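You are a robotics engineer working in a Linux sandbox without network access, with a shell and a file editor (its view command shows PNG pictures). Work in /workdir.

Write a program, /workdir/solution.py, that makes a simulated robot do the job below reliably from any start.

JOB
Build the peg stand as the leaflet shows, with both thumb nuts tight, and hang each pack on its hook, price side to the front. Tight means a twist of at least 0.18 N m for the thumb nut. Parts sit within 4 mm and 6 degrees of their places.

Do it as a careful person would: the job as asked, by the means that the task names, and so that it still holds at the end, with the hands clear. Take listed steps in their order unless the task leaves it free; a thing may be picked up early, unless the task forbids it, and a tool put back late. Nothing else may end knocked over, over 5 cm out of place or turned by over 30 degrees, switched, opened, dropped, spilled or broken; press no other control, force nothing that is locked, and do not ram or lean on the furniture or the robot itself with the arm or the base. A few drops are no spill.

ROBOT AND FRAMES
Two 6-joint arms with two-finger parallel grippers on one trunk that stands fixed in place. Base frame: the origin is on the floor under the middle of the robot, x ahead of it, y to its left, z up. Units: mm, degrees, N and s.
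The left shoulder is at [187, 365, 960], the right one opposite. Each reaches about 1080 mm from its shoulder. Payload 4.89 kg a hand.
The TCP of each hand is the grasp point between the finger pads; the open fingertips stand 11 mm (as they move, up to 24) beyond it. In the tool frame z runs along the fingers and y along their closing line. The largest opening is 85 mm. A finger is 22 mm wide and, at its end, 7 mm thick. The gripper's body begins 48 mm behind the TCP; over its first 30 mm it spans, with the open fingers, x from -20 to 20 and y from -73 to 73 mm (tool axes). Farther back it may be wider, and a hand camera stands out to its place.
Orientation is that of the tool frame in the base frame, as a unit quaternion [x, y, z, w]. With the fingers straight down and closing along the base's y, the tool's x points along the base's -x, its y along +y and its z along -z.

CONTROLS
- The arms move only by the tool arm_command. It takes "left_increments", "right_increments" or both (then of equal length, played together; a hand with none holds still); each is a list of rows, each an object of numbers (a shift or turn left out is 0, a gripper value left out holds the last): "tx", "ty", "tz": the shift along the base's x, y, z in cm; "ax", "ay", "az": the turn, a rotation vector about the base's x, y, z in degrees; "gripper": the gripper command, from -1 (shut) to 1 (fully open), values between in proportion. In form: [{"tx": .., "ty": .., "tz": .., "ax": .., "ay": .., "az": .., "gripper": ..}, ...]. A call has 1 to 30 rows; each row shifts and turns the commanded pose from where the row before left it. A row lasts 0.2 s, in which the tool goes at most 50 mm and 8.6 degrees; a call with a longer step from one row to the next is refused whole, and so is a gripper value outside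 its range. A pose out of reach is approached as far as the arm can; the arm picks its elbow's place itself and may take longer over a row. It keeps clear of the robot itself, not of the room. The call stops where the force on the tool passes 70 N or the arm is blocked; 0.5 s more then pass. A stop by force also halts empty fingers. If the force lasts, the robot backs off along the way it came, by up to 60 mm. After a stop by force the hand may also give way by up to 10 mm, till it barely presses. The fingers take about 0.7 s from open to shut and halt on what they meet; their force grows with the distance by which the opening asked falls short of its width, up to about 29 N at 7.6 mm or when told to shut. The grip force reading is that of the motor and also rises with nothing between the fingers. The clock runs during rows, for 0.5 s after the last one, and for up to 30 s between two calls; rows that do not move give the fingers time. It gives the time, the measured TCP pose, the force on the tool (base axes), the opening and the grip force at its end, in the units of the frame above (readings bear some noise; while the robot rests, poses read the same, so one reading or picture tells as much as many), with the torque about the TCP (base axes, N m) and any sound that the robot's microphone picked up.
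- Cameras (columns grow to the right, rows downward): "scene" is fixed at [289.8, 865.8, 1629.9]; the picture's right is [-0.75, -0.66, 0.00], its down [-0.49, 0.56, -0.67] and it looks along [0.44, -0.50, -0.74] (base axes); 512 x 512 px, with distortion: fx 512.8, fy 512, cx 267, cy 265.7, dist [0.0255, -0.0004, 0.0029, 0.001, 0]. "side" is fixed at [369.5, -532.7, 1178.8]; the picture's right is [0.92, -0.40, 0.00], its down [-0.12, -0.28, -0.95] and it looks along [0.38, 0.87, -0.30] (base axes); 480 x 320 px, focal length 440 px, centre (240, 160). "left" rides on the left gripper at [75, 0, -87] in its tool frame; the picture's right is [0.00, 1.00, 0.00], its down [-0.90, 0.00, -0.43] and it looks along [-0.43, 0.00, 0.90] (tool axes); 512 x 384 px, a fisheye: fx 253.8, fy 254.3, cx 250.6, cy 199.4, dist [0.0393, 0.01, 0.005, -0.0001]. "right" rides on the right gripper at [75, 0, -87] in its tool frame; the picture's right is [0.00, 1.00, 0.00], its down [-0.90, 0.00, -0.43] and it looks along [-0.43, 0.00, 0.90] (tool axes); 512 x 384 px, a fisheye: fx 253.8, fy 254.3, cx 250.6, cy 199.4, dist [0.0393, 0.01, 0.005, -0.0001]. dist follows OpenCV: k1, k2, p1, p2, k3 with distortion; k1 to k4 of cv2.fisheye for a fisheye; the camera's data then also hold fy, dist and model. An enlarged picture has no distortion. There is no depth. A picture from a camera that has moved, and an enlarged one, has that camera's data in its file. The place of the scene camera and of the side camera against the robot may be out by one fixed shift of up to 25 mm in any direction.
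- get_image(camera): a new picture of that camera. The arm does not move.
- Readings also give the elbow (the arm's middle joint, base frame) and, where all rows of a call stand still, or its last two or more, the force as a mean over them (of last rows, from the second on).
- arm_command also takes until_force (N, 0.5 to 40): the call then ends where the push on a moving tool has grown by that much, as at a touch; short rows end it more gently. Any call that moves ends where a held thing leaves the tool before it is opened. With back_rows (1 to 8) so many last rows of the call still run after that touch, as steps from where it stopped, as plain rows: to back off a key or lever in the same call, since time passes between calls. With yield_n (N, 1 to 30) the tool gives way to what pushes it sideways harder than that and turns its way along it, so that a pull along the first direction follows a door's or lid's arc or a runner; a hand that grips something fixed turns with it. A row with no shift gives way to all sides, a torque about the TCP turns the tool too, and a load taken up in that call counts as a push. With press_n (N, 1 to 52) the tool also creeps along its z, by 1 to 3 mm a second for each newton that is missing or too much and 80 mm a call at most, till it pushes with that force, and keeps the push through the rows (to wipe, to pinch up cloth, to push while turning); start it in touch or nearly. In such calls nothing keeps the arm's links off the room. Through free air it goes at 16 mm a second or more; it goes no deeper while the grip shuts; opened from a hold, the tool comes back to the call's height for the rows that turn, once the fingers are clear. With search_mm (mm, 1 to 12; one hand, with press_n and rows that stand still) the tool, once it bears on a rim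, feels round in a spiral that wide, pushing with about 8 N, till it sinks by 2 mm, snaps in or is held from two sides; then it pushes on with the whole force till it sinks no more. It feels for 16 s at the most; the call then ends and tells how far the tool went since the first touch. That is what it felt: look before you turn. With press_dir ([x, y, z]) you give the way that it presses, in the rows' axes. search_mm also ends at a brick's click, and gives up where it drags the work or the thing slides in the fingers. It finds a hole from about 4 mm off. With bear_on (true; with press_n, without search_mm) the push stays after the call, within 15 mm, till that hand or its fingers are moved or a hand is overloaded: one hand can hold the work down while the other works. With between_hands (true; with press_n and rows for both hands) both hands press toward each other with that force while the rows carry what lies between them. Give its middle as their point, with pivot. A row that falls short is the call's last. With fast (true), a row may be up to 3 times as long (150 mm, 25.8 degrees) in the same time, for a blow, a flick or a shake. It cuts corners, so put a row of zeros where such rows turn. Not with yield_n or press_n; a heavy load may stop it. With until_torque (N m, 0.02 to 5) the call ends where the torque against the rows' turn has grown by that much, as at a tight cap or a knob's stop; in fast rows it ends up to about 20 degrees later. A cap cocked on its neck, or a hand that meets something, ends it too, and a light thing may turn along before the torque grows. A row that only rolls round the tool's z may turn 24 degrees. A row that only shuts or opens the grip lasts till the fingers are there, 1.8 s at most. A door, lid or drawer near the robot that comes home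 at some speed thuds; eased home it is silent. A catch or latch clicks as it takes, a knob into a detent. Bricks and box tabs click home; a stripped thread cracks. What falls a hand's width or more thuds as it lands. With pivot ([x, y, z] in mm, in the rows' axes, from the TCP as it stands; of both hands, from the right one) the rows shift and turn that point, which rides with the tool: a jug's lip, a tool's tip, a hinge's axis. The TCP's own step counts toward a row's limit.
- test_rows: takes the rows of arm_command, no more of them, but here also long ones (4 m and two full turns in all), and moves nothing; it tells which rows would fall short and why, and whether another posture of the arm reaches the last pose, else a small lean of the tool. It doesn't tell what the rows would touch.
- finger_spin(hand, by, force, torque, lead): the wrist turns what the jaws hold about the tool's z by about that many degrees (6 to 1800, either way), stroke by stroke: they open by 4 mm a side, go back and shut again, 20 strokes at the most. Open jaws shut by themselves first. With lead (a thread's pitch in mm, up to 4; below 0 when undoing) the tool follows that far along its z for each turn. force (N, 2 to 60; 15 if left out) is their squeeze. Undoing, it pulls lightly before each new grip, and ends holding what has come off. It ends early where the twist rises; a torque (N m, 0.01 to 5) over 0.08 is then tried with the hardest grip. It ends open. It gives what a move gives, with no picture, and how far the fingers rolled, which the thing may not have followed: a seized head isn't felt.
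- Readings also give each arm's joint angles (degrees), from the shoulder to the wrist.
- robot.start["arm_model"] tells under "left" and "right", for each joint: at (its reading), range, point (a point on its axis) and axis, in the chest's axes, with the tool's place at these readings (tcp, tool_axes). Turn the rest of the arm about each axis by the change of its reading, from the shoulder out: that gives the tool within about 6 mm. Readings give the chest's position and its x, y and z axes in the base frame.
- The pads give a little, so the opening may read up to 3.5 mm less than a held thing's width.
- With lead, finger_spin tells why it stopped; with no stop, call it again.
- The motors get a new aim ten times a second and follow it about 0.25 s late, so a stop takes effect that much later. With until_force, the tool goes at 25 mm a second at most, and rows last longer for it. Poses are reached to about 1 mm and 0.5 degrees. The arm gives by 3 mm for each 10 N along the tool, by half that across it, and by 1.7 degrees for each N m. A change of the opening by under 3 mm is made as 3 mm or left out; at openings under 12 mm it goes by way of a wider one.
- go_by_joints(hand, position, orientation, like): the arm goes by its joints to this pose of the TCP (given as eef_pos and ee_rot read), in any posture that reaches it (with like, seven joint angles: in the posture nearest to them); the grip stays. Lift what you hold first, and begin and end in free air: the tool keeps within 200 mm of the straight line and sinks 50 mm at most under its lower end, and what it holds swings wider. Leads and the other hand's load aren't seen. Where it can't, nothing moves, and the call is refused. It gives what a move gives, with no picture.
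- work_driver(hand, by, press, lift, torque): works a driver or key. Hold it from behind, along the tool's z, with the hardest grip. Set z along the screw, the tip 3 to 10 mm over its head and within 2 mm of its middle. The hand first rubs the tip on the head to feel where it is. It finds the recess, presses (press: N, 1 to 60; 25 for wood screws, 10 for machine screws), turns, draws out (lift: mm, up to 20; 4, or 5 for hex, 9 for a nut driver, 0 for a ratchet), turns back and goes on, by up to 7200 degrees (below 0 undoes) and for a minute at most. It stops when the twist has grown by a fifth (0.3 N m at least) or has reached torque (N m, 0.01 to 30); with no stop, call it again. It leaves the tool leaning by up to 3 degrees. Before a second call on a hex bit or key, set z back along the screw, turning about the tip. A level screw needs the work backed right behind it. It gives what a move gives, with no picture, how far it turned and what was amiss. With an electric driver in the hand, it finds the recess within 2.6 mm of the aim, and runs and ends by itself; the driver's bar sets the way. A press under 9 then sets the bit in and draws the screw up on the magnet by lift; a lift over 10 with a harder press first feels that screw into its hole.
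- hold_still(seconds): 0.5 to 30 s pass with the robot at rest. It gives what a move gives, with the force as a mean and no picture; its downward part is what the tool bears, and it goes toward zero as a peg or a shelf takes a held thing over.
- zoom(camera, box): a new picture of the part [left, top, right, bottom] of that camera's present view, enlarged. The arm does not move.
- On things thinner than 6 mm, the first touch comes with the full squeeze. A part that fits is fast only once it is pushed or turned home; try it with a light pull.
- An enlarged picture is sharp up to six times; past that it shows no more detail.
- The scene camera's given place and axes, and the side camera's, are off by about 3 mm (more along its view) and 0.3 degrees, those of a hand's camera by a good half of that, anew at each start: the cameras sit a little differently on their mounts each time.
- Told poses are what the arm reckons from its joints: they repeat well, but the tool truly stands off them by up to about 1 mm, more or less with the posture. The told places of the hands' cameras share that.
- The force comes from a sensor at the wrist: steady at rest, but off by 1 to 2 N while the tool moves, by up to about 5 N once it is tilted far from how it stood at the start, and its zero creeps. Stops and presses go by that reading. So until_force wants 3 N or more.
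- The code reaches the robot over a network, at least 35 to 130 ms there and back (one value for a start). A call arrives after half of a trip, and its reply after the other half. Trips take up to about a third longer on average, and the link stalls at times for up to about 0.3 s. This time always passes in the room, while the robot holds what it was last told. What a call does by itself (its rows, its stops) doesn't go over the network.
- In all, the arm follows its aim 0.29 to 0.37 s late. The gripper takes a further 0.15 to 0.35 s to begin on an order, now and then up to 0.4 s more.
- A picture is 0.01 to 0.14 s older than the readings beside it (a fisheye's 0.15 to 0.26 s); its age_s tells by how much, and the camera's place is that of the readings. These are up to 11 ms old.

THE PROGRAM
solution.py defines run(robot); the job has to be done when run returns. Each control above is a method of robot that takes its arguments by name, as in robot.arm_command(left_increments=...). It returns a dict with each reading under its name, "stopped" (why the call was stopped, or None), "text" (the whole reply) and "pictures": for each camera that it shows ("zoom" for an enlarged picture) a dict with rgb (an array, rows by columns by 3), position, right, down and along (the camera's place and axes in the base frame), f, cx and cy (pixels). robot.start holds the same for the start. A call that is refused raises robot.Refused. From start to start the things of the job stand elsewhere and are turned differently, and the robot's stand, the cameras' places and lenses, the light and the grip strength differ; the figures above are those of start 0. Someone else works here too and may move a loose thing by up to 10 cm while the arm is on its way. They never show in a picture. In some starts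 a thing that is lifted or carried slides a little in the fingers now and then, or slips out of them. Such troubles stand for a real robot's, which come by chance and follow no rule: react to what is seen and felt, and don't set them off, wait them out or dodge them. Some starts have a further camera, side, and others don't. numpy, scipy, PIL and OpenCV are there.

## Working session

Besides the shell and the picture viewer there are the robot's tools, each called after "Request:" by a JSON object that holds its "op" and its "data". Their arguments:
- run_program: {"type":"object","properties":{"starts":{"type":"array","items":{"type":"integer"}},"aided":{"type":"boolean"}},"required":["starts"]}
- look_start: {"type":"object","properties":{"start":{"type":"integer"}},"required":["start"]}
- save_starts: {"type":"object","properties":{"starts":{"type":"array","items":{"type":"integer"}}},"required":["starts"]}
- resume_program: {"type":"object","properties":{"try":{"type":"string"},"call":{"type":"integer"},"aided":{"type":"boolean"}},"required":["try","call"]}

Start 0 reads:
clock: 0.0
left_eef_pos: [330.8, 708.5, 1090.0]
left_ee_rot: [0.0, 1.0, 0.0, 0.0]
left_wrist_force: [0.0, 0.0, 0.0]
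left_torque: [0.0, 0.0, 0.0]
left_width: 85.2
left_grasp_force: 0.0
left_joint angles: [-66.6, -16.1, 0.0, 111.4, 95.3, 90.0, -66.6]
left_elbow: [20.2, 308.9, 1367.9]
right_eef_pos: [554.9, -84.1, 1023.0]
right_ee_rot: [0.001, 1.0, 0.001, 0.0]
right_wrist_force: [0.0, 0.0, 0.0]
right_torque: [0.0, 0.0, 0.0]
right_width: 85.2
right_grasp_force: 0.2
right_joint angles: [21.2, 14.4, 0.0, 91.4, 105.8, 89.9, 21.3]
right_elbow: [156.0, -375.0, 1372.0]
chest position: [0.1, 0.0, 960.1]
chest axes: [[1.0, 0.0, 0.0], [0.0, 1.0, 0.0], [0.0, 0.0, 1.0]]
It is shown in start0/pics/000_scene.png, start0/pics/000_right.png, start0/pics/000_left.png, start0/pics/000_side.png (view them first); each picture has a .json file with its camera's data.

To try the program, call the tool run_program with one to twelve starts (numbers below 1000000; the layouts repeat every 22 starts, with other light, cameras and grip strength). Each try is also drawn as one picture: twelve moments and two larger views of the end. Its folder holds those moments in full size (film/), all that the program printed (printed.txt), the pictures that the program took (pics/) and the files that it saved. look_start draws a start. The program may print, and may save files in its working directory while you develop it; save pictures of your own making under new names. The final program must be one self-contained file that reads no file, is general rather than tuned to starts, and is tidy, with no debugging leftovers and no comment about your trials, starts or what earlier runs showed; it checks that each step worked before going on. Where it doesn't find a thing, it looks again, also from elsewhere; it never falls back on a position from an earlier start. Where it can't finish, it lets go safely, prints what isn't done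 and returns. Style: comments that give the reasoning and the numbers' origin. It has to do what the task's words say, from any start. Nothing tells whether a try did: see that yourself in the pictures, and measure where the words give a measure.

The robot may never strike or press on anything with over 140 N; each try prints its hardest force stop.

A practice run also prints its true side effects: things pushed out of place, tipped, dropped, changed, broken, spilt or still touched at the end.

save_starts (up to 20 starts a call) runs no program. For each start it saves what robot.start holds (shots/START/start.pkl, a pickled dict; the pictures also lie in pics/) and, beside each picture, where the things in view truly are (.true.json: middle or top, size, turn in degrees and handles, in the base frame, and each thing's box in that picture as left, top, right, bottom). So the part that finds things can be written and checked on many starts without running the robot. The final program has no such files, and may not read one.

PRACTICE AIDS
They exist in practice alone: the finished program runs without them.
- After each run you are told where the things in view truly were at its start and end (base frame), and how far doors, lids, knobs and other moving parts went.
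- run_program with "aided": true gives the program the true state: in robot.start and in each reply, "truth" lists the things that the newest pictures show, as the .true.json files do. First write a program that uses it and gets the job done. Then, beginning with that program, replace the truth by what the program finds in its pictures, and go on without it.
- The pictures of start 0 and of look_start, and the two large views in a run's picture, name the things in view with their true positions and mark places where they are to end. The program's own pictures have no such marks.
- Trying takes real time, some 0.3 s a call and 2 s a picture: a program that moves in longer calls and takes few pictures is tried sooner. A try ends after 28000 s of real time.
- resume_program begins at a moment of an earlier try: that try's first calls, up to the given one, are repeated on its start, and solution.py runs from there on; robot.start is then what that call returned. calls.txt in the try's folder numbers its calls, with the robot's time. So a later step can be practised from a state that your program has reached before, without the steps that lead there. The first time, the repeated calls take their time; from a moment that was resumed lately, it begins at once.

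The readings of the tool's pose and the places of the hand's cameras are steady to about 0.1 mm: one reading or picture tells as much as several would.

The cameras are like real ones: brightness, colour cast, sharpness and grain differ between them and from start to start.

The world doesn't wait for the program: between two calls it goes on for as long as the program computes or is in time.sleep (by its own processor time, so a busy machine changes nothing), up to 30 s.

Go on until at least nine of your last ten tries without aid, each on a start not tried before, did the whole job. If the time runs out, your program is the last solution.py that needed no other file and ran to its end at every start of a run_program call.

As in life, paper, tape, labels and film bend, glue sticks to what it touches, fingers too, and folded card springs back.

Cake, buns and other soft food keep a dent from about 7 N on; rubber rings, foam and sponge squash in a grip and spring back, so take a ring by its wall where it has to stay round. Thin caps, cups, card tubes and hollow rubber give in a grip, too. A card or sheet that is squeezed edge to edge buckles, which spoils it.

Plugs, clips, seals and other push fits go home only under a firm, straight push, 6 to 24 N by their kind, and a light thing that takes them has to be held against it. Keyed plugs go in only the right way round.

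```bash
cd /workdir; ls -laR . | head -60; cat start0/pics/*.json; nproc; free -g; python3 -V
```

```text
.:
total 16
drwxr-xr-x  4 agent agent 4096 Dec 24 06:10 .
drwxr-xr-x 22 root  root  4096 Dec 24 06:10 ..
drwxr-xr-x  2 agent agent 4096 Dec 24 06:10 pics
drwxr-xr-x  3 agent agent 4096 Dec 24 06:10 start0

./pics:
total 8
drwxr-xr-x 2 agent agent 4096 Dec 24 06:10 .
drwxr-xr-x 4 agent agent 4096 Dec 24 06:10 ..

./start0:
total 12
drwxr-xr-x 3 agent agent 4096 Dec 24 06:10 .
drwxr-xr-x 4 agent agent 4096 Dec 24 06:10 ..
drwxr-xr-x 2 agent agent 4096 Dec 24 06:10 pics

./start0/pics:
total 1208
drwxr-xr-x 2 agent agent   4096 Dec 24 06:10 .
drwxr-xr-x 3 agent agent   4096 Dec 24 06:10 ..
-rw-r--r-- 1 agent agent    266 Jan  1  1970 000_left.json
-rw-r--r-- 1 agent agent 298513 Jan  1  1970 000_left.png
-rw-r--r-- 1 agent agent    266 Jan  1  1970 000_right.json
-rw-r--r-- 1 agent agent 261426 Jan  1  1970 000_right.png
-rw-r--r-- 1 agent agent    272 Jan  1  1970 000_scene.json
-rw-r--r-- 1 agent agent 418464 Jan  1  1970 000_scene.png
-rw-r--r-- 1 agent agent    195 Jan  1  1970 000_side.json
-rw-r--r-- 1 agent agent 227671 Jan  1  1970 000_side.png
{"position": [255.4, 708.5, 1178.3], "right": [0.0006, 1.0, 0.0006], "down": [0.9023, -0.0008, 0.4312], "along": [0.4312, 0.0003, -0.9023], "f": 253.8, "cx": 250.6, "cy": 199.4, "fy": 254.3, "dist": [0.0393, 0.01, 0.005, -0.0001], "model": "fisheye", "age_s": 0.204}{"position": [480.1, -83.1, 1109.7], "right": [0.0023, 1.0, 0.0016], "down": [0.9024, -0.0029, 0.4309], "along": [0.4309, 0.0004, -0.9024], "f": 253.8, "cx": 250.6, "cy": 199.4, "fy": 254.3, "dist": [0.0393, 0.01, 0.005, -0.0001], "model": "fisheye", "age_s": 0.218}{"position": [289.8, 865.8, 1629.9], "right": [-0.7507, -0.6606, 0.0], "down": [-0.4889, 0.5555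, -0.6726], "along": [0.4443, -0.5049, -0.74], "f": 512.8, "cx": 267.0, "cy": 265.7, "fy": 512.0, "dist": [0.0255, -0.0004, 0.0029, 0.001, 0], "model": "radial", "age_s": 0.034}{"position": [369.5, -532.7, 1178.8], "right": [0.9167, -0.3997, 0.0], "down": [-0.12, -0.2753, -0.9538], "along": [0.3812, 0.8744, -0.3003], "f": 439.6, "cx": 240.0, "cy": 160.0, "age_s": 0.046}2
               total        used        free      shared  buff/cache   available
Mem:               3           0           3           0           0           3
Swap:              0           0           0
Python 3.13.15
```

View /workdir/start0/pics/000_scene.png

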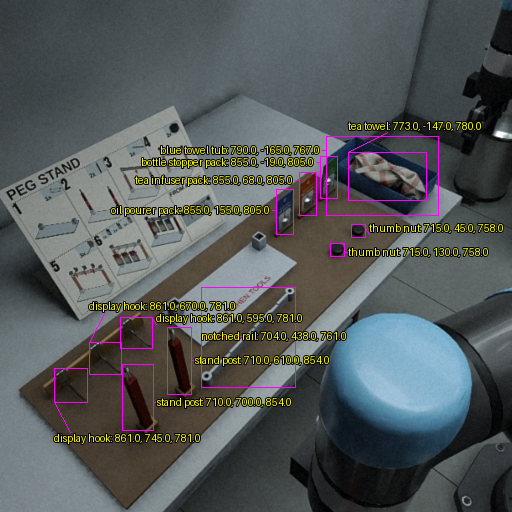

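View /workdir/start0/pics/000_right.png

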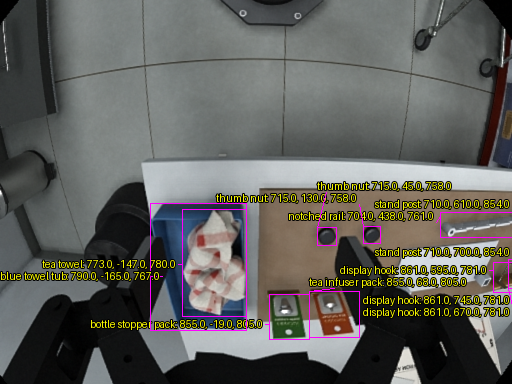

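View /workdir/start0/pics/000_left.png

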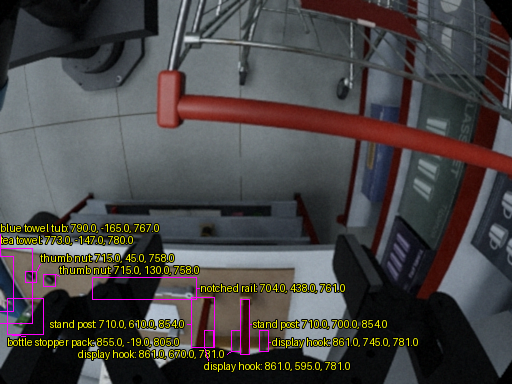

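View /workdir/start0/pics/000_side.png

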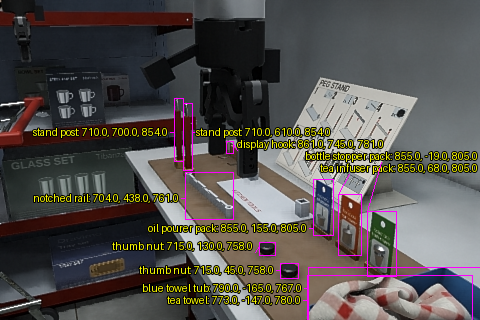

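Request:
{"op": "save_starts", "data": {"starts": [0,1,2,3,4,5,6,7,8,9,10,11]}}

```text
shots/0: start.pkl, pics/000_scene.true.json, pics/000_right.true.json, pics/000_left.true.json, pics/000_side.true.json
shots/1: start.pkl, pics/000_scene.true.json, pics/000_right.true.json, pics/000_left.true.json, pics/000_side.true.json
shots/2: start.pkl, pics/000_scene.true.json, pics/000_right.true.json, pics/000_left.true.json, pics/000_side.true.json
shots/3: start.pkl, pics/000_scene.true.json, pics/000_right.true.json, pics/000_left.true.json, pics/000_side.true.json
shots/4: start.pkl, pics/000_scene.true.json, pics/000_right.true.json, pics/000_left.true.json, pics/000_side.true.json
shots/5: start.pkl, pics/000_scene.true.json, pics/000_right.true.json, pics/000_left.true.json, pics/000_side.true.json
shots/6: start.pkl, pics/000_scene.true.json, pics/000_right.true.json, pics/000_left.true.json, pics/000_side.true.json
shots/7: start.pkl, pics/000_scene.true.json, pics/000_right.true.json, pics/000_left.true.json, pics/000_side.true.json
shots/8: start.pkl, pics/000_scene.true.json, pics/000_right.true.json, pics/000_left.true.json, pics/000_side.true.json
shots/9: start.pkl, pics/000_scene.true.json, pics/000_right.true.json, pics/000_left.true.json, pics/000_side.true.json
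shots/10: start.pkl, pics/000_scene.true.json, pics/000_right.true.json, pics/000_left.true.json, pics/000_side.true.json
shots/11: start.pkl, pics/000_scene.true.json, pics/000_right.true.json, pics/000_left.true.json, pics/000_side.true.json
```

```bash
cd /workdir; cat > solution.py <<'E'
import numpy as np
from PIL import Image
def run(robot):
    s = robot.start
    for k,v in s.items():
        if k!='pictures': print(k, v)
    for i,b in enumerate([[0,90,240,330],[0,150,120,270],[60,120,180,240],[120,100,240,220],[40,220,160,340],[100,190,220,310],[10,300,170,460],[150,220,310,400],[260,140,380,260]]):
        r = robot.zoom(camera='scene', box=b)
        print(r['text'])
        print({k:(v if k!='rgb' else v.shape) for k,v in r['pictures']['zoom'].items()})
    r = robot.zoom(camera='side', box=[280,70,430,220])
E
```

```text
(no output)
```

Request:
{"op": "run_program", "data": {"starts": [0], "aided": true}}

```text
start 0: the program ran to its end; ended at 1 s after 10 calls; force stops 0; side effects: none; picture: runs/002_start0/film.png
truly, at the start (base frame, mm): stand post middle [710.0, 700.0, 854.0], turned -90.0 degrees; stand post middle [710.0, 610.0, 854.0], turned -90.0 degrees; notched rail middle [704.0, 438.0, 761.0], turned 93.0 degrees; display hook middle [861.0, 745.0, 781.0], turned -90.0 degrees; tea infuser pack middle [855.0, 68.0, 805.0], turned -90.0 degrees; display hook middle [861.0, 670.0, 781.0], turned -90.0 degrees; bottle stopper pack middle [855.0, -19.0, 805.0], turned -90.0 degrees; display hook middle [861.0, 595.0, 781.0], turned -90.0 degrees; oil pourer pack middle [855.0, 155.0, 805.0], turned -90.0 degrees; thumb nut middle [715.0, 130.0, 758.0], turned -90.0 degrees; thumb nut middle [715.0, 45.0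, 758.0], turned -90.0 degrees; tea towel middle [773.0, -147.0, 780.0], its own corners [[745.0, -114.0, 745.0], [868.0, -192.0, 745.0], [837.0, -108.0, 745.0], [672.0, -121.0, 745.0]], 17% lying open; blue towel tub middle [790.0, -165.0, 767.0], turned -90.0 degrees
truly, at the end (base frame, mm): stand post middle [710.0, 700.0, 854.0], turned -90.0 degrees; stand post middle [710.0, 610.0, 854.0], turned -90.0 degrees; notched rail middle [704.0, 438.0, 761.0], turned 93.0 degrees; display hook middle [861.0, 745.0, 781.0], turned -90.0 degrees; tea infuser pack middle [855.0, 68.0, 805.0], turned -90.0 degrees; display hook middle [861.0, 670.0, 781.0], turned -90.0 degrees; bottle stopper pack middle [855.0, -19.0, 805.0], turned -90.0 degrees; display hook middle [861.0, 595.0, 781.0], turned -90.0 degrees; oil pourer pack middle [855.0, 155.0, 805.0], turned -90.0 degrees; thumb nut middle [715.0, 130.0, 758.0], turned -90.0 degrees; thumb nut middle [715.0, 45.0, 758.0], turned -90.0 degrees; tea towel middle [773.0, -147.0, 780.0], its own corners [[745.0, -114.0, 745.0], [868.0, -192.0, 745.0], [837.0, -108.0, 745.0], [672.0, -121.0, 745.0]], 17% lying open; blue towel tub middle [790.0, -165.0, 767.0], turned -90.0 degrees
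f': 1092.6, 'cx': 567.7, 'cy': 374.9, 'age_s': 0.034, 'rgb': (512, 512, 3)}
4.26 times; it has an f, cx and cy of its own
{'position': array([ 289.8,  865.8, 1629.9]), 'right': array([-0.7507, -0.6606,  0.    ]), 'down': array([-0.4889,  0.5555, -0.6726]), 'along': array([ 0.4443, -0.5049, -0.74  ]), 'f': 2186.8, 'cx': 1135.3, 'cy': 494.1, 'age_s': 0.047, 'rgb': (512, 512, 3)}
4.26 times; it has an f, cx and cy of its own
{'position': array([ 289.8,  865.8, 1629.9]), 'right': array([-0.7507, -0.6606,  0.    ]), 'down': array([-0.4889,  0.5555, -0.6726]), 'along': array([ 0.4443, -0.5049, -0.74  ]), 'f': 2183.8, 'cx': 880.6, 'cy': 621.6, 'age_s': 0.03, 'rgb': (512, 512, 3)}
4.26 times; it has an f, cx and cy of its own
{'position': array([ 289.8,  865.8, 1629.9]), 'right': array([-0.7507, -0.6606,  0.    ]), 'down': array([-0.4889,  0.5555, -0.6726]), 'along': array([ 0.4443, -0.5049, -0.74  ]), 'f': 2183.8, 'cx': 626.1, 'cy': 706.9, 'age_s': 0.036, 'rgb': (512, 512, 3)}
4.27 times; it has an f, cx and cy of its own
{'position': array([ 289.8,  865.8, 1629.9]), 'right': array([-0.7507, -0.6606,  0.    ]), 'down': array([-0.4889,  0.5555, -0.6726]), 'along': array([ 0.4443, -0.5049, -0.74  ]), 'f': 2188.3, 'cx': 966.5, 'cy': 195.6, 'age_s': 0.043, 'rgb': (512, 512, 3)}
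4.26 times; it has an f, cx and cy of its own
{'position': array([ 289.8,  865.8, 1629.9]), 'right': array([-0.7507, -0.6606,  0.    ]), 'down': array([-0.4889,  0.5555, -0.6726]), 'along': array([ 0.4443, -0.5049, -0.74  ]), 'f': 2185.3, 'cx': 711.3, 'cy': 323.3, 'age_s': 0.016, 'rgb': (512, 512, 3)}
3.21 times; it has an f, cx and cy of its own
{'position': array([ 289.8,  865.8, 1629.9]), 'right': array([-0.7507, -0.6606,  0.    ]), 'down': array([-0.4889,  0.5555, -0.6726]), 'along': array([ 0.4443, -0.5049, -0.74  ]), 'f': 1647.8, 'cx': 821.6, 'cy': -108.6, 'age_s': 0.032, 'rgb': (512, 512, 3)}
2.85 times; it has an f, cx and cy of its own
{'position': array([ 289.8,  865.8, 1629.9]), 'right': array([-0.7507, -0.6606,  0.    ]), 'down': array([-0.4889,  0.5555, -0.6726]), 'along': array([ 0.4443, -0.5049, -0.74  ]), 'f': 1459.9, 'cx': 361.2, 'cy': 130.5, 'age_s': 0.039, 'rgb': (512, 512, 3)}
4.26 times; it has an f, cx and cy of its own
{'position': array([ 289.8,  865.8, 1629.9]), 'right': array([-0.7507, -0.6606,  0.    ]), 'down': array([-0.4889,  0.5555, -0.6726]), 'along': array([ 0.4443, -0.5049, -0.74  ]), 'f': 2182.2, 'cx': 30.8, 'cy': 536.1, 'age_s': 0.035, 'rgb': (512, 512, 3)}
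```

```bash
cd /workdir; ls -R runs/002_start0 shots/0; head -c 7000 runs/002_start0/printed.txt; echo; cat shots/0/pics/000_scene.true.json; cat runs/002_start0/calls.txt
```

```text
runs/002_start0:
calls.txt
film
film.png
pics
printed.txt
solution.py

runs/002_start0/film:
00_0s.png
01_0s.png
02_0s.png
03_0s.png
04_0s.png
05_0s.png
06_1s.png
07_1s.png
08_1s.png
09_1s.png
10_1s.png
11_1s.png

runs/002_start0/pics:
000_left.json
000_left.png
000_right.json
000_right.png
000_scene.json
000_scene.png
000_side.json
000_side.png
001_zoom.json
001_zoom.png
002_zoom.json
002_zoom.png
003_zoom.json
003_zoom.png
004_zoom.json
004_zoom.png
005_zoom.json
005_zoom.png
006_zoom.json
006_zoom.png
007_zoom.json
007_zoom.png
008_zoom.json
008_zoom.png
009_zoom.json
009_zoom.png
010_zoom.json
010_zoom.png

shots/0:
pics
start.pkl

shots/0/pics:
000_left.json
000_left.png
000_left.true.json
000_right.json
000_right.png
000_right.true.json
000_scene.json
000_scene.png
000_scene.true.json
000_side.json
000_side.png
000_side.true.json
stopped None
text clock: 0.0
left_eef_pos: [330.8, 708.5, 1090.0]
left_ee_rot: [0.0, 1.0, 0.0, 0.0]
left_wrist_force: [0.0, 0.0, 0.0]
left_torque: [0.0, 0.0, 0.0]
left_width: 85.2
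left_grasp_force: 0.0
left_joint angles: [-66.6, -16.1, 0.0, 111.4, 95.3, 90.0, -66.6]
left_elbow: [20.2, 308.9, 1367.9]
right_eef_pos: [554.9, -84.1, 1023.0]
right_ee_rot: [0.001, 1.0, 0.001, 0.0]
right_wrist_force: [0.0, 0.0, 0.0]
right_torque: [0.0, 0.0, 0.0]
right_width: 85.2
right_grasp_force: 0.2
right_joint angles: [21.2, 14.4, 0.0, 91.4, 105.8, 89.9, 21.3]
right_elbow: [156.0, -375.0, 1372.0]
chest position: [0.1, 0.0, 960.1]
chest axes: [[1.0, 0.0, 0.0], [0.0, 1.0, 0.0], [0.0, 0.0, 1.0]]
clock 0.0
left_eef_pos [330.8, 708.5, 1090.0]
left_ee_rot [0.0, 1.0, 0.0, 0.0]
left_wrist_force [0.0, 0.0, 0.0]
left_torque [0.0, 0.0, 0.0]
left_width 85.2
left_grasp_force 0.0
left_joint angles [-66.6, -16.1, 0.0, 111.4, 95.3, 90.0, -66.6]
left_elbow [20.2, 308.9, 1367.9]
right_eef_pos [554.9, -84.1, 1023.0]
right_ee_rot [0.001, 1.0, 0.001, 0.0]
right_wrist_force [0.0, 0.0, 0.0]
right_torque [0.0, 0.0, 0.0]
right_width 85.2
right_grasp_force 0.2
right_joint angles [21.2, 14.4, 0.0, 91.4, 105.8, 89.9, 21.3]
right_elbow [156.0, -375.0, 1372.0]
chest position [0.1, 0.0, 960.1]
chest axes [[1.0, 0.0, 0.0], [0.0, 1.0, 0.0], [0.0, 0.0, 1.0]]
truth [{'name': 'stand post', 'centre': [710.0, 700.0, 854.0], 'size': [16.0, 16.0, 211.0], 'yaw': -90.0, 'tilt': 0, 'foot_top_z': [749.0, 960.0]}, {'name': 'stand post', 'centre': [710.0, 610.0, 854.0], 'size': [16.0, 16.0, 211.0], 'yaw': -90.0, 'tilt': 0, 'foot_top_z': [749.0, 960.0]}, {'name': 'notched rail', 'centre': [704.0, 438.0, 761.0], 'size': [279.0, 19.0, 25.0], 'yaw': 93.0, 'tilt': 0, 'foot_top_z': [749.0, 774.0]}, {'name': 'display hook', 'centre': [861.0, 745.0, 781.0], 'size': [20.0, 79.0, 38.0], 'yaw': -90.0, 'tilt': 1, 'foot_top_z': [761.0, 801.0]}, {'name': 'tea infuser pack', 'centre': [855.0, 68.0, 805.0], 'size': [56.0, 22.0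, 112.0], 'yaw': -90.0, 'tilt': 0, 'foot_top_z': [749.0, 861.0]}, {'name': 'display hook', 'centre': [861.0, 670.0, 781.0], 'size': [20.0, 79.0, 38.0], 'yaw': -90.0, 'tilt': 1, 'foot_top_z': [761.0, 801.0]}, {'name': 'bottle stopper pack', 'centre': [855.0, -19.0, 805.0], 'size': [56.0, 22.0, 112.0], 'yaw': -90.0, 'tilt': 0, 'foot_top_z': [749.0, 861.0]}, {'name': 'display hook', 'centre': [861.0, 595.0, 781.0], 'size': [20.0, 79.0, 38.0], 'yaw': -90.0, 'tilt': 1, 'foot_top_z': [761.0, 801.0]}, {'name': 'oil pourer pack', 'centre': [855.0, 155.0, 805.0], 'size': [56.0, 22.0, 112.0], 'yaw': -90.0, 'tilt': 0, 'foot_top_z': [749.0, 861.0]}, {'name': 'thumb nut', 'centre': [715.0, 130.0, 758.0], 'size': [30.0, 30.0, 18.0], 'yaw': -90.0, 'tilt': 0, 'foot_top_z': [749.0, 767.0]}, {'name': 'thumb nut', 'centre': [715.0, 45.0, 758.0], 'size': [30.0, 30.0, 18.0], 'yaw': -90.0, 'tilt': 0, 'foot_top_z': [749.0, 767.0]}, {'name': 'tea towel', 'centre': [773.0, -147.0, 780.0], 'corners': [[853.0, -117.0, 745.0], [651.0, -112.0, 789.0], [643.0, -135.0, 797.0], [892.0, -175.0, 756.0]], 'top_z': 832.0, 'own_corners': [[745.0, -114.0, 745.0], [868.0, -192.0, 745.0], [837.0, -108.0, 745.0], [672.0, -121.0, 745.0]], 'lies_open': 0.17}, {'name': 'blue towel tub', 'centre': [790.0, -165.0, 767.0], 'size': [140.0, 260.0, 55.0], 'yaw': -90.0, 'tilt': 0, 'foot_top_z': [740.0, 795.0]}]
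arm_model {'left': {'at': [-66.62, -16.12, 0.0, 111.42, 95.31, 90.0, -66.62], 'range': [[-170.0, 170.0], [-95.0, 112.0], [0.0, 0.0], [2.0, 164.0], [-66.0, 273.0], [-170.0, 170.0], [-175.0, 175.0]], 'point': [[60.0, 420.0, 0.0], [186.7, 365.2, 0.0], [186.7, 365.2, 0.0], [19.6, 308.9, 408.3], [174.5, 667.2, 372.1], [291.0, 616.8, 372.1], [330.7, 708.6, 272.1]], 'axis': [[0.0, 0.0, -1.0], [-0.9179, 0.3968, 0.0], [0.0, 0.0, 0.0], [-0.9179, 0.3968, 0.0], [0.9179, -0.3968, 0.0], [0.3968, 0.9179, 0.0002], [-0.0001, -0.0002, 1.0]], 'slides': [False, False, False, False, False, False, False], 'tcp': [330.7, 708.6, 130.1], 'tool_axes': [[-1.0, -0.0001, -0.0001], [-0.0001, 1.0, 0.0002], [0.0001, 0.0002, -1.0]]}, 'right': {'at': [21.17, 14.38, 0.0, 91.43, 105.82, 89.94, 21.26], 'range': [[-170.0, 170.0], [-95.0, 112.0], [0.0, 0.0], [2.0, 164.0], [-66.0, 273.0], [-170.0, 170.0], [-175.0, 175.0]], 'point': [[60.0, -420.0, 0.0], [10.2, -291.3, 0.0], [10.2, -291.3, 0.0], [155.9, -375.4, 411.7], [507.6, -239.1, 304.9], [461.7, -120.7, 304.9], [555.0, -84.5, 205.0]], 'axis': [[0.0, 0.0, 1.0], [-0.3612, 0.9325, 0.0], [0.0, 0.0, 0.0], [-0.3612, 0.9325, 0.0], [0.3612, -0.9325, 0.0], [-0.9325, -0.3612, -0.0003], [-0.0001, 0.0012, -1.0]], 'slides': [False, False, False, False, False, False, False], 'tcp': [555.0, -84.3, 62.9], 'tool_axes': [[-1.0, 0.0014, 0.0001], [0.0014, 1.0, 0.0012], [-0.0001, 0.0012, -1.0]]}}
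2.13 times; it has an f, cx and cy of its own
{'position': array([ 289.8,  865.8, 1629.9]), 'right': array([-0.7507, -0.6606,  0.    ]), 'down': array([-0.4889,  0.5555, -0.6726]), 'along': array([ 0.4443, -0.5049, -0.74  ]), 'f': 1092.6, 'cx': 567.7, 'cy': 374.9, 'age_s': 0.034, 'rgb': (512, 512, 3)}
4.26 times; it has an f, cx and cy of its own
{'position': array([ 289.8,  865.8, 1629.9]), 'right': array([-0.7507, -0.6606,  0.    ]), 'down': array([-0.4889,  0.5555, -0.6726]), 'along': array([ 0.4443, -0.5049, -0.74  ]), 'f': 2186.8, 'cx': 1135.3, 'cy': 494.1, 'age_s': 0.047, 'rgb': (512, 512, 3)}
4.26 times; it has an f, cx and cy of its own
{'position': array([ 289.8,  865.8, 1629.9]), 'right': array([-0.7507, -0.6606,  0.    ]), 'down': array([-0.4889,  0.5555, -0.6726]), 'along': array([ 0.4443, -0.5049, -0.74  ]), 'f': 2183.8, 'cx': 880.6, 'cy': 621.6, 'age_s': 0.03, 'rgb': (512, 512, 3)}
4.26 times; it has an f, cx and cy of its own
{'position': array([ 289.8,  865.8, 1629.9]), 'right': array([-0.7507, -0.6606,  0.    ]), 'down': array([-0.4889,  0.5555, -0.6726]), 'along': array([ 0.4443, -0.5049, -0.74  ]), 'f': 2183.8, 'cx': 626.1, 'cy': 706.9, 'age_s': 0.036, 'rgb': (512, 512, 3)}
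4.27 times; it has an f, cx and cy of its own
{'position': array([ 289.8,  865.8, 1629.9]), 'right': array([-0.7507, -0.6606,  0.    ]), 'down': array([-0.4889,  0.5555, -0.6726]), 'along': array([ 0.4443, -0.5049, -0.74  ]), 'f': 2188.3, 'cx': 966.5, 'cy': 195.6, 'age_s': 0.043, 'rgb': (512, 512, 3)}
4.26 times; it has an f, cx and cy of its own
{'position': array([ 289.8,  865.8, 1629.9]), 'right': array([-0.7507, -0.6606,  0.    ]), 'down': array([-0.4889,  0.5555, -0.6726]), 'along': array([ 0.4443, -0.5049, -0.74  ]), 'f': 2185.3, 'cx': 711.3, 'cy': 323.3, 'age_s': 0.016, 'rgb': (512, 512, 3)}
3.21 times; it has an f, cx and cy of its own
{'position': array([ 289.8,  865.8, 1629.9]), 'right': array([-0.7507, -0.6606,  0.    ]), 'down': array([-0.4889,  0.5555, -0.6726]), 'along': array([ 0.4443, -0.5049, -0.74  ]), 'f': 1647.8, 'cx': 821.6, 'cy': -108.6, 'age_s': 0.032, 'rgb': (512, 512, 3)}
2.85 times; it has an f, cx and cy of its own
{'position': array([ 289.8,  865.8, 1629.9]), 'right':
{"time_s": 0.0, "things": [{"name": "stand post", "centre": [710.0, 700.0, 854.0], "size": [16.0, 16.0, 211.0], "yaw": -90.0, "tilt": 0, "foot_top_z": [749.0, 960.0], "box": [122, 364, 153, 430]}, {"name": "stand post", "centre": [710.0, 610.0, 854.0], "size": [16.0, 16.0, 211.0], "yaw": -90.0, "tilt": 0, "foot_top_z": [749.0, 960.0], "box": [167, 327, 191, 394]}, {"name": "notched rail", "centre": [704.0, 438.0, 761.0], "size": [279.0, 19.0, 25.0], "yaw": 93.0, "tilt": 0, "foot_top_z": [749.0, 774.0], "box": [201, 287, 295, 387]}, {"name": "display hook", "centre": [861.0, 745.0, 781.0], "size": [20.0, 79.0, 38.0], "yaw": -90.0, "tilt": 1, "foot_top_z": [761.0, 801.0], "box": [54, 368, 87, 402]}, {"name": "tea infuser pack", "centre": [855.0, 68.0, 805.0], "size": [56.0, 22.0, 112.0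], "yaw": -90.0, "tilt": 0, "foot_top_z": [749.0, 861.0], "box": [299, 172, 316, 215]}, {"name": "display hook", "centre": [861.0, 670.0, 781.0], "size": [20.0, 79.0, 38.0], "yaw": -90.0, "tilt": 1, "foot_top_z": [761.0, 801.0], "box": [89, 342, 121, 374]}, {"name": "bottle stopper pack", "centre": [855.0, -19.0, 805.0], "size": [56.0, 22.0, 112.0], "yaw": -90.0, "tilt": 0, "foot_top_z": [749.0, 861.0], "box": [320, 156, 337, 198]}, {"name": "display hook", "centre": [861.0, 595.0, 781.0], "size": [20.0, 79.0, 38.0], "yaw": -90.0, "tilt": 1, "foot_top_z": [761.0, 801.0], "box": [120, 317, 152, 348]}, {"name": "oil pourer pack", "centre": [855.0, 155.0, 805.0], "size": [56.0, 22.0, 112.0], "yaw": -90.0, "tilt": 0, "foot_top_z": [749.0, 861.0], "box": [276, 189, 293, 234]}, {"name": "thumb nut", "centre": [715.0, 130.0, 758.0], "size": [30.0, 30.0, 18.0], "yaw": -90.0, "tilt": 0, "foot_top_z": [749.0, 767.0], "box": [330, 243, 344, 256]}, {"name": "thumb nut", "centre": [715.0, 45.0, 758.0], "size": [30.0, 30.0, 18.0], "yaw": -90.0, "tilt": 0, "foot_top_z": [749.0, 767.0], "box": [351, 224, 365, 237]}, {"name": "tea towel", "centre": [773.0, -147.0, 780.0], "corners": [[853.0, -117.0, 745.0], [651.0, -112.0, 789.0], [643.0, -135.0, 797.0], [892.0, -175.0, 756.0]], "top_z": 832.0, "own_corners": [[745.0, -114.0, 745.0], [868.0, -192.0, 745.0], [837.0, -108.0, 745.0], [672.0, -121.0, 745.0]], "lies_open": 0.17, "box": [348, 152, 426, 200]}, {"name": "blue towel tub", "centre": [790.0, -165.0, 767.0], "size": [140.0, 260.0, 55.0], "yaw": -90.0, "tilt": 0, "foot_top_z": [740.0, 795.0], "box": [326, 136, 438, 215]}]}1 0.1 s zoom
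2 0.3 s zoom
3 0.4 s zoom
4 0.6 s zoom
5 0.7 s zoom
6 0.8 s zoom
7 1.0 s zoom
8 1.1 s zoom
9 1.3 s zoom
10 1.4 s zoom
```

View /workdir/runs/002_start0/pics/001_zoom.png

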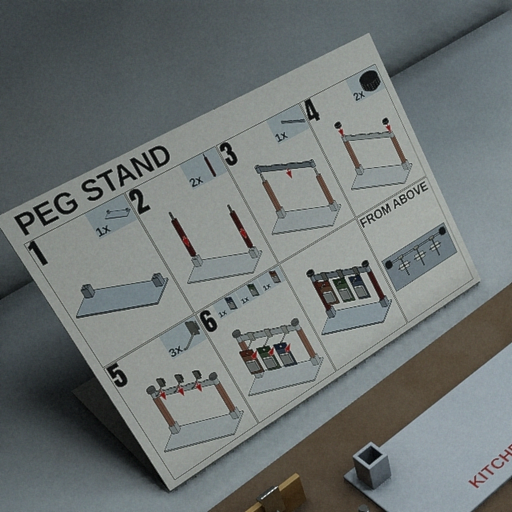

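```bash
cd /workdir; mkdir -p v; cat > mont.py <<'E'
import sys
from PIL import Image, ImageDraw
def mont(out, files, cols=2, scale=1.0, label=True):
    ims=[Image.open(f).convert('RGB') for f in files]
    ims=[i.resize((int(i.width*scale),int(i.height*scale)),Image.LANCZOS) for i in ims]
    w=max(i.width for i in ims); h=max(i.height for i in ims)
    rows=(len(ims)+cols-1)//cols
    M=Image.new('RGB',(w*cols,h*rows))
    d=ImageDraw.Draw(M)
    for k,i in enumerate(ims):
        M.paste(i,((k%cols)*w,(k//cols)*h))
        if label: d.text(((k%cols)*w+3,(k//cols)*h+3),'/'.join(files[k].split('/')[-3:]).replace('/pics',''),fill=(255,255,0))
    M.save(out)
if __name__=='__main__':
    mont(sys.argv[1], sys.argv[4:], int(sys.argv[2]), float(sys.argv[3]))
E
P=runs/002_start0/pics; python3 mont.py v/a.png 3 1 $P/002_zoom.png $P/003_zoom.png $P/004_zoom.png $P/005_zoom.png $P/006_zoom.png $P/010_zoom.png;  python3 mont.py v/b.png 3 1 $P/007_zoom.png $P/008_zoom.png $P/009_zoom.png
```

```text
(no output)
```

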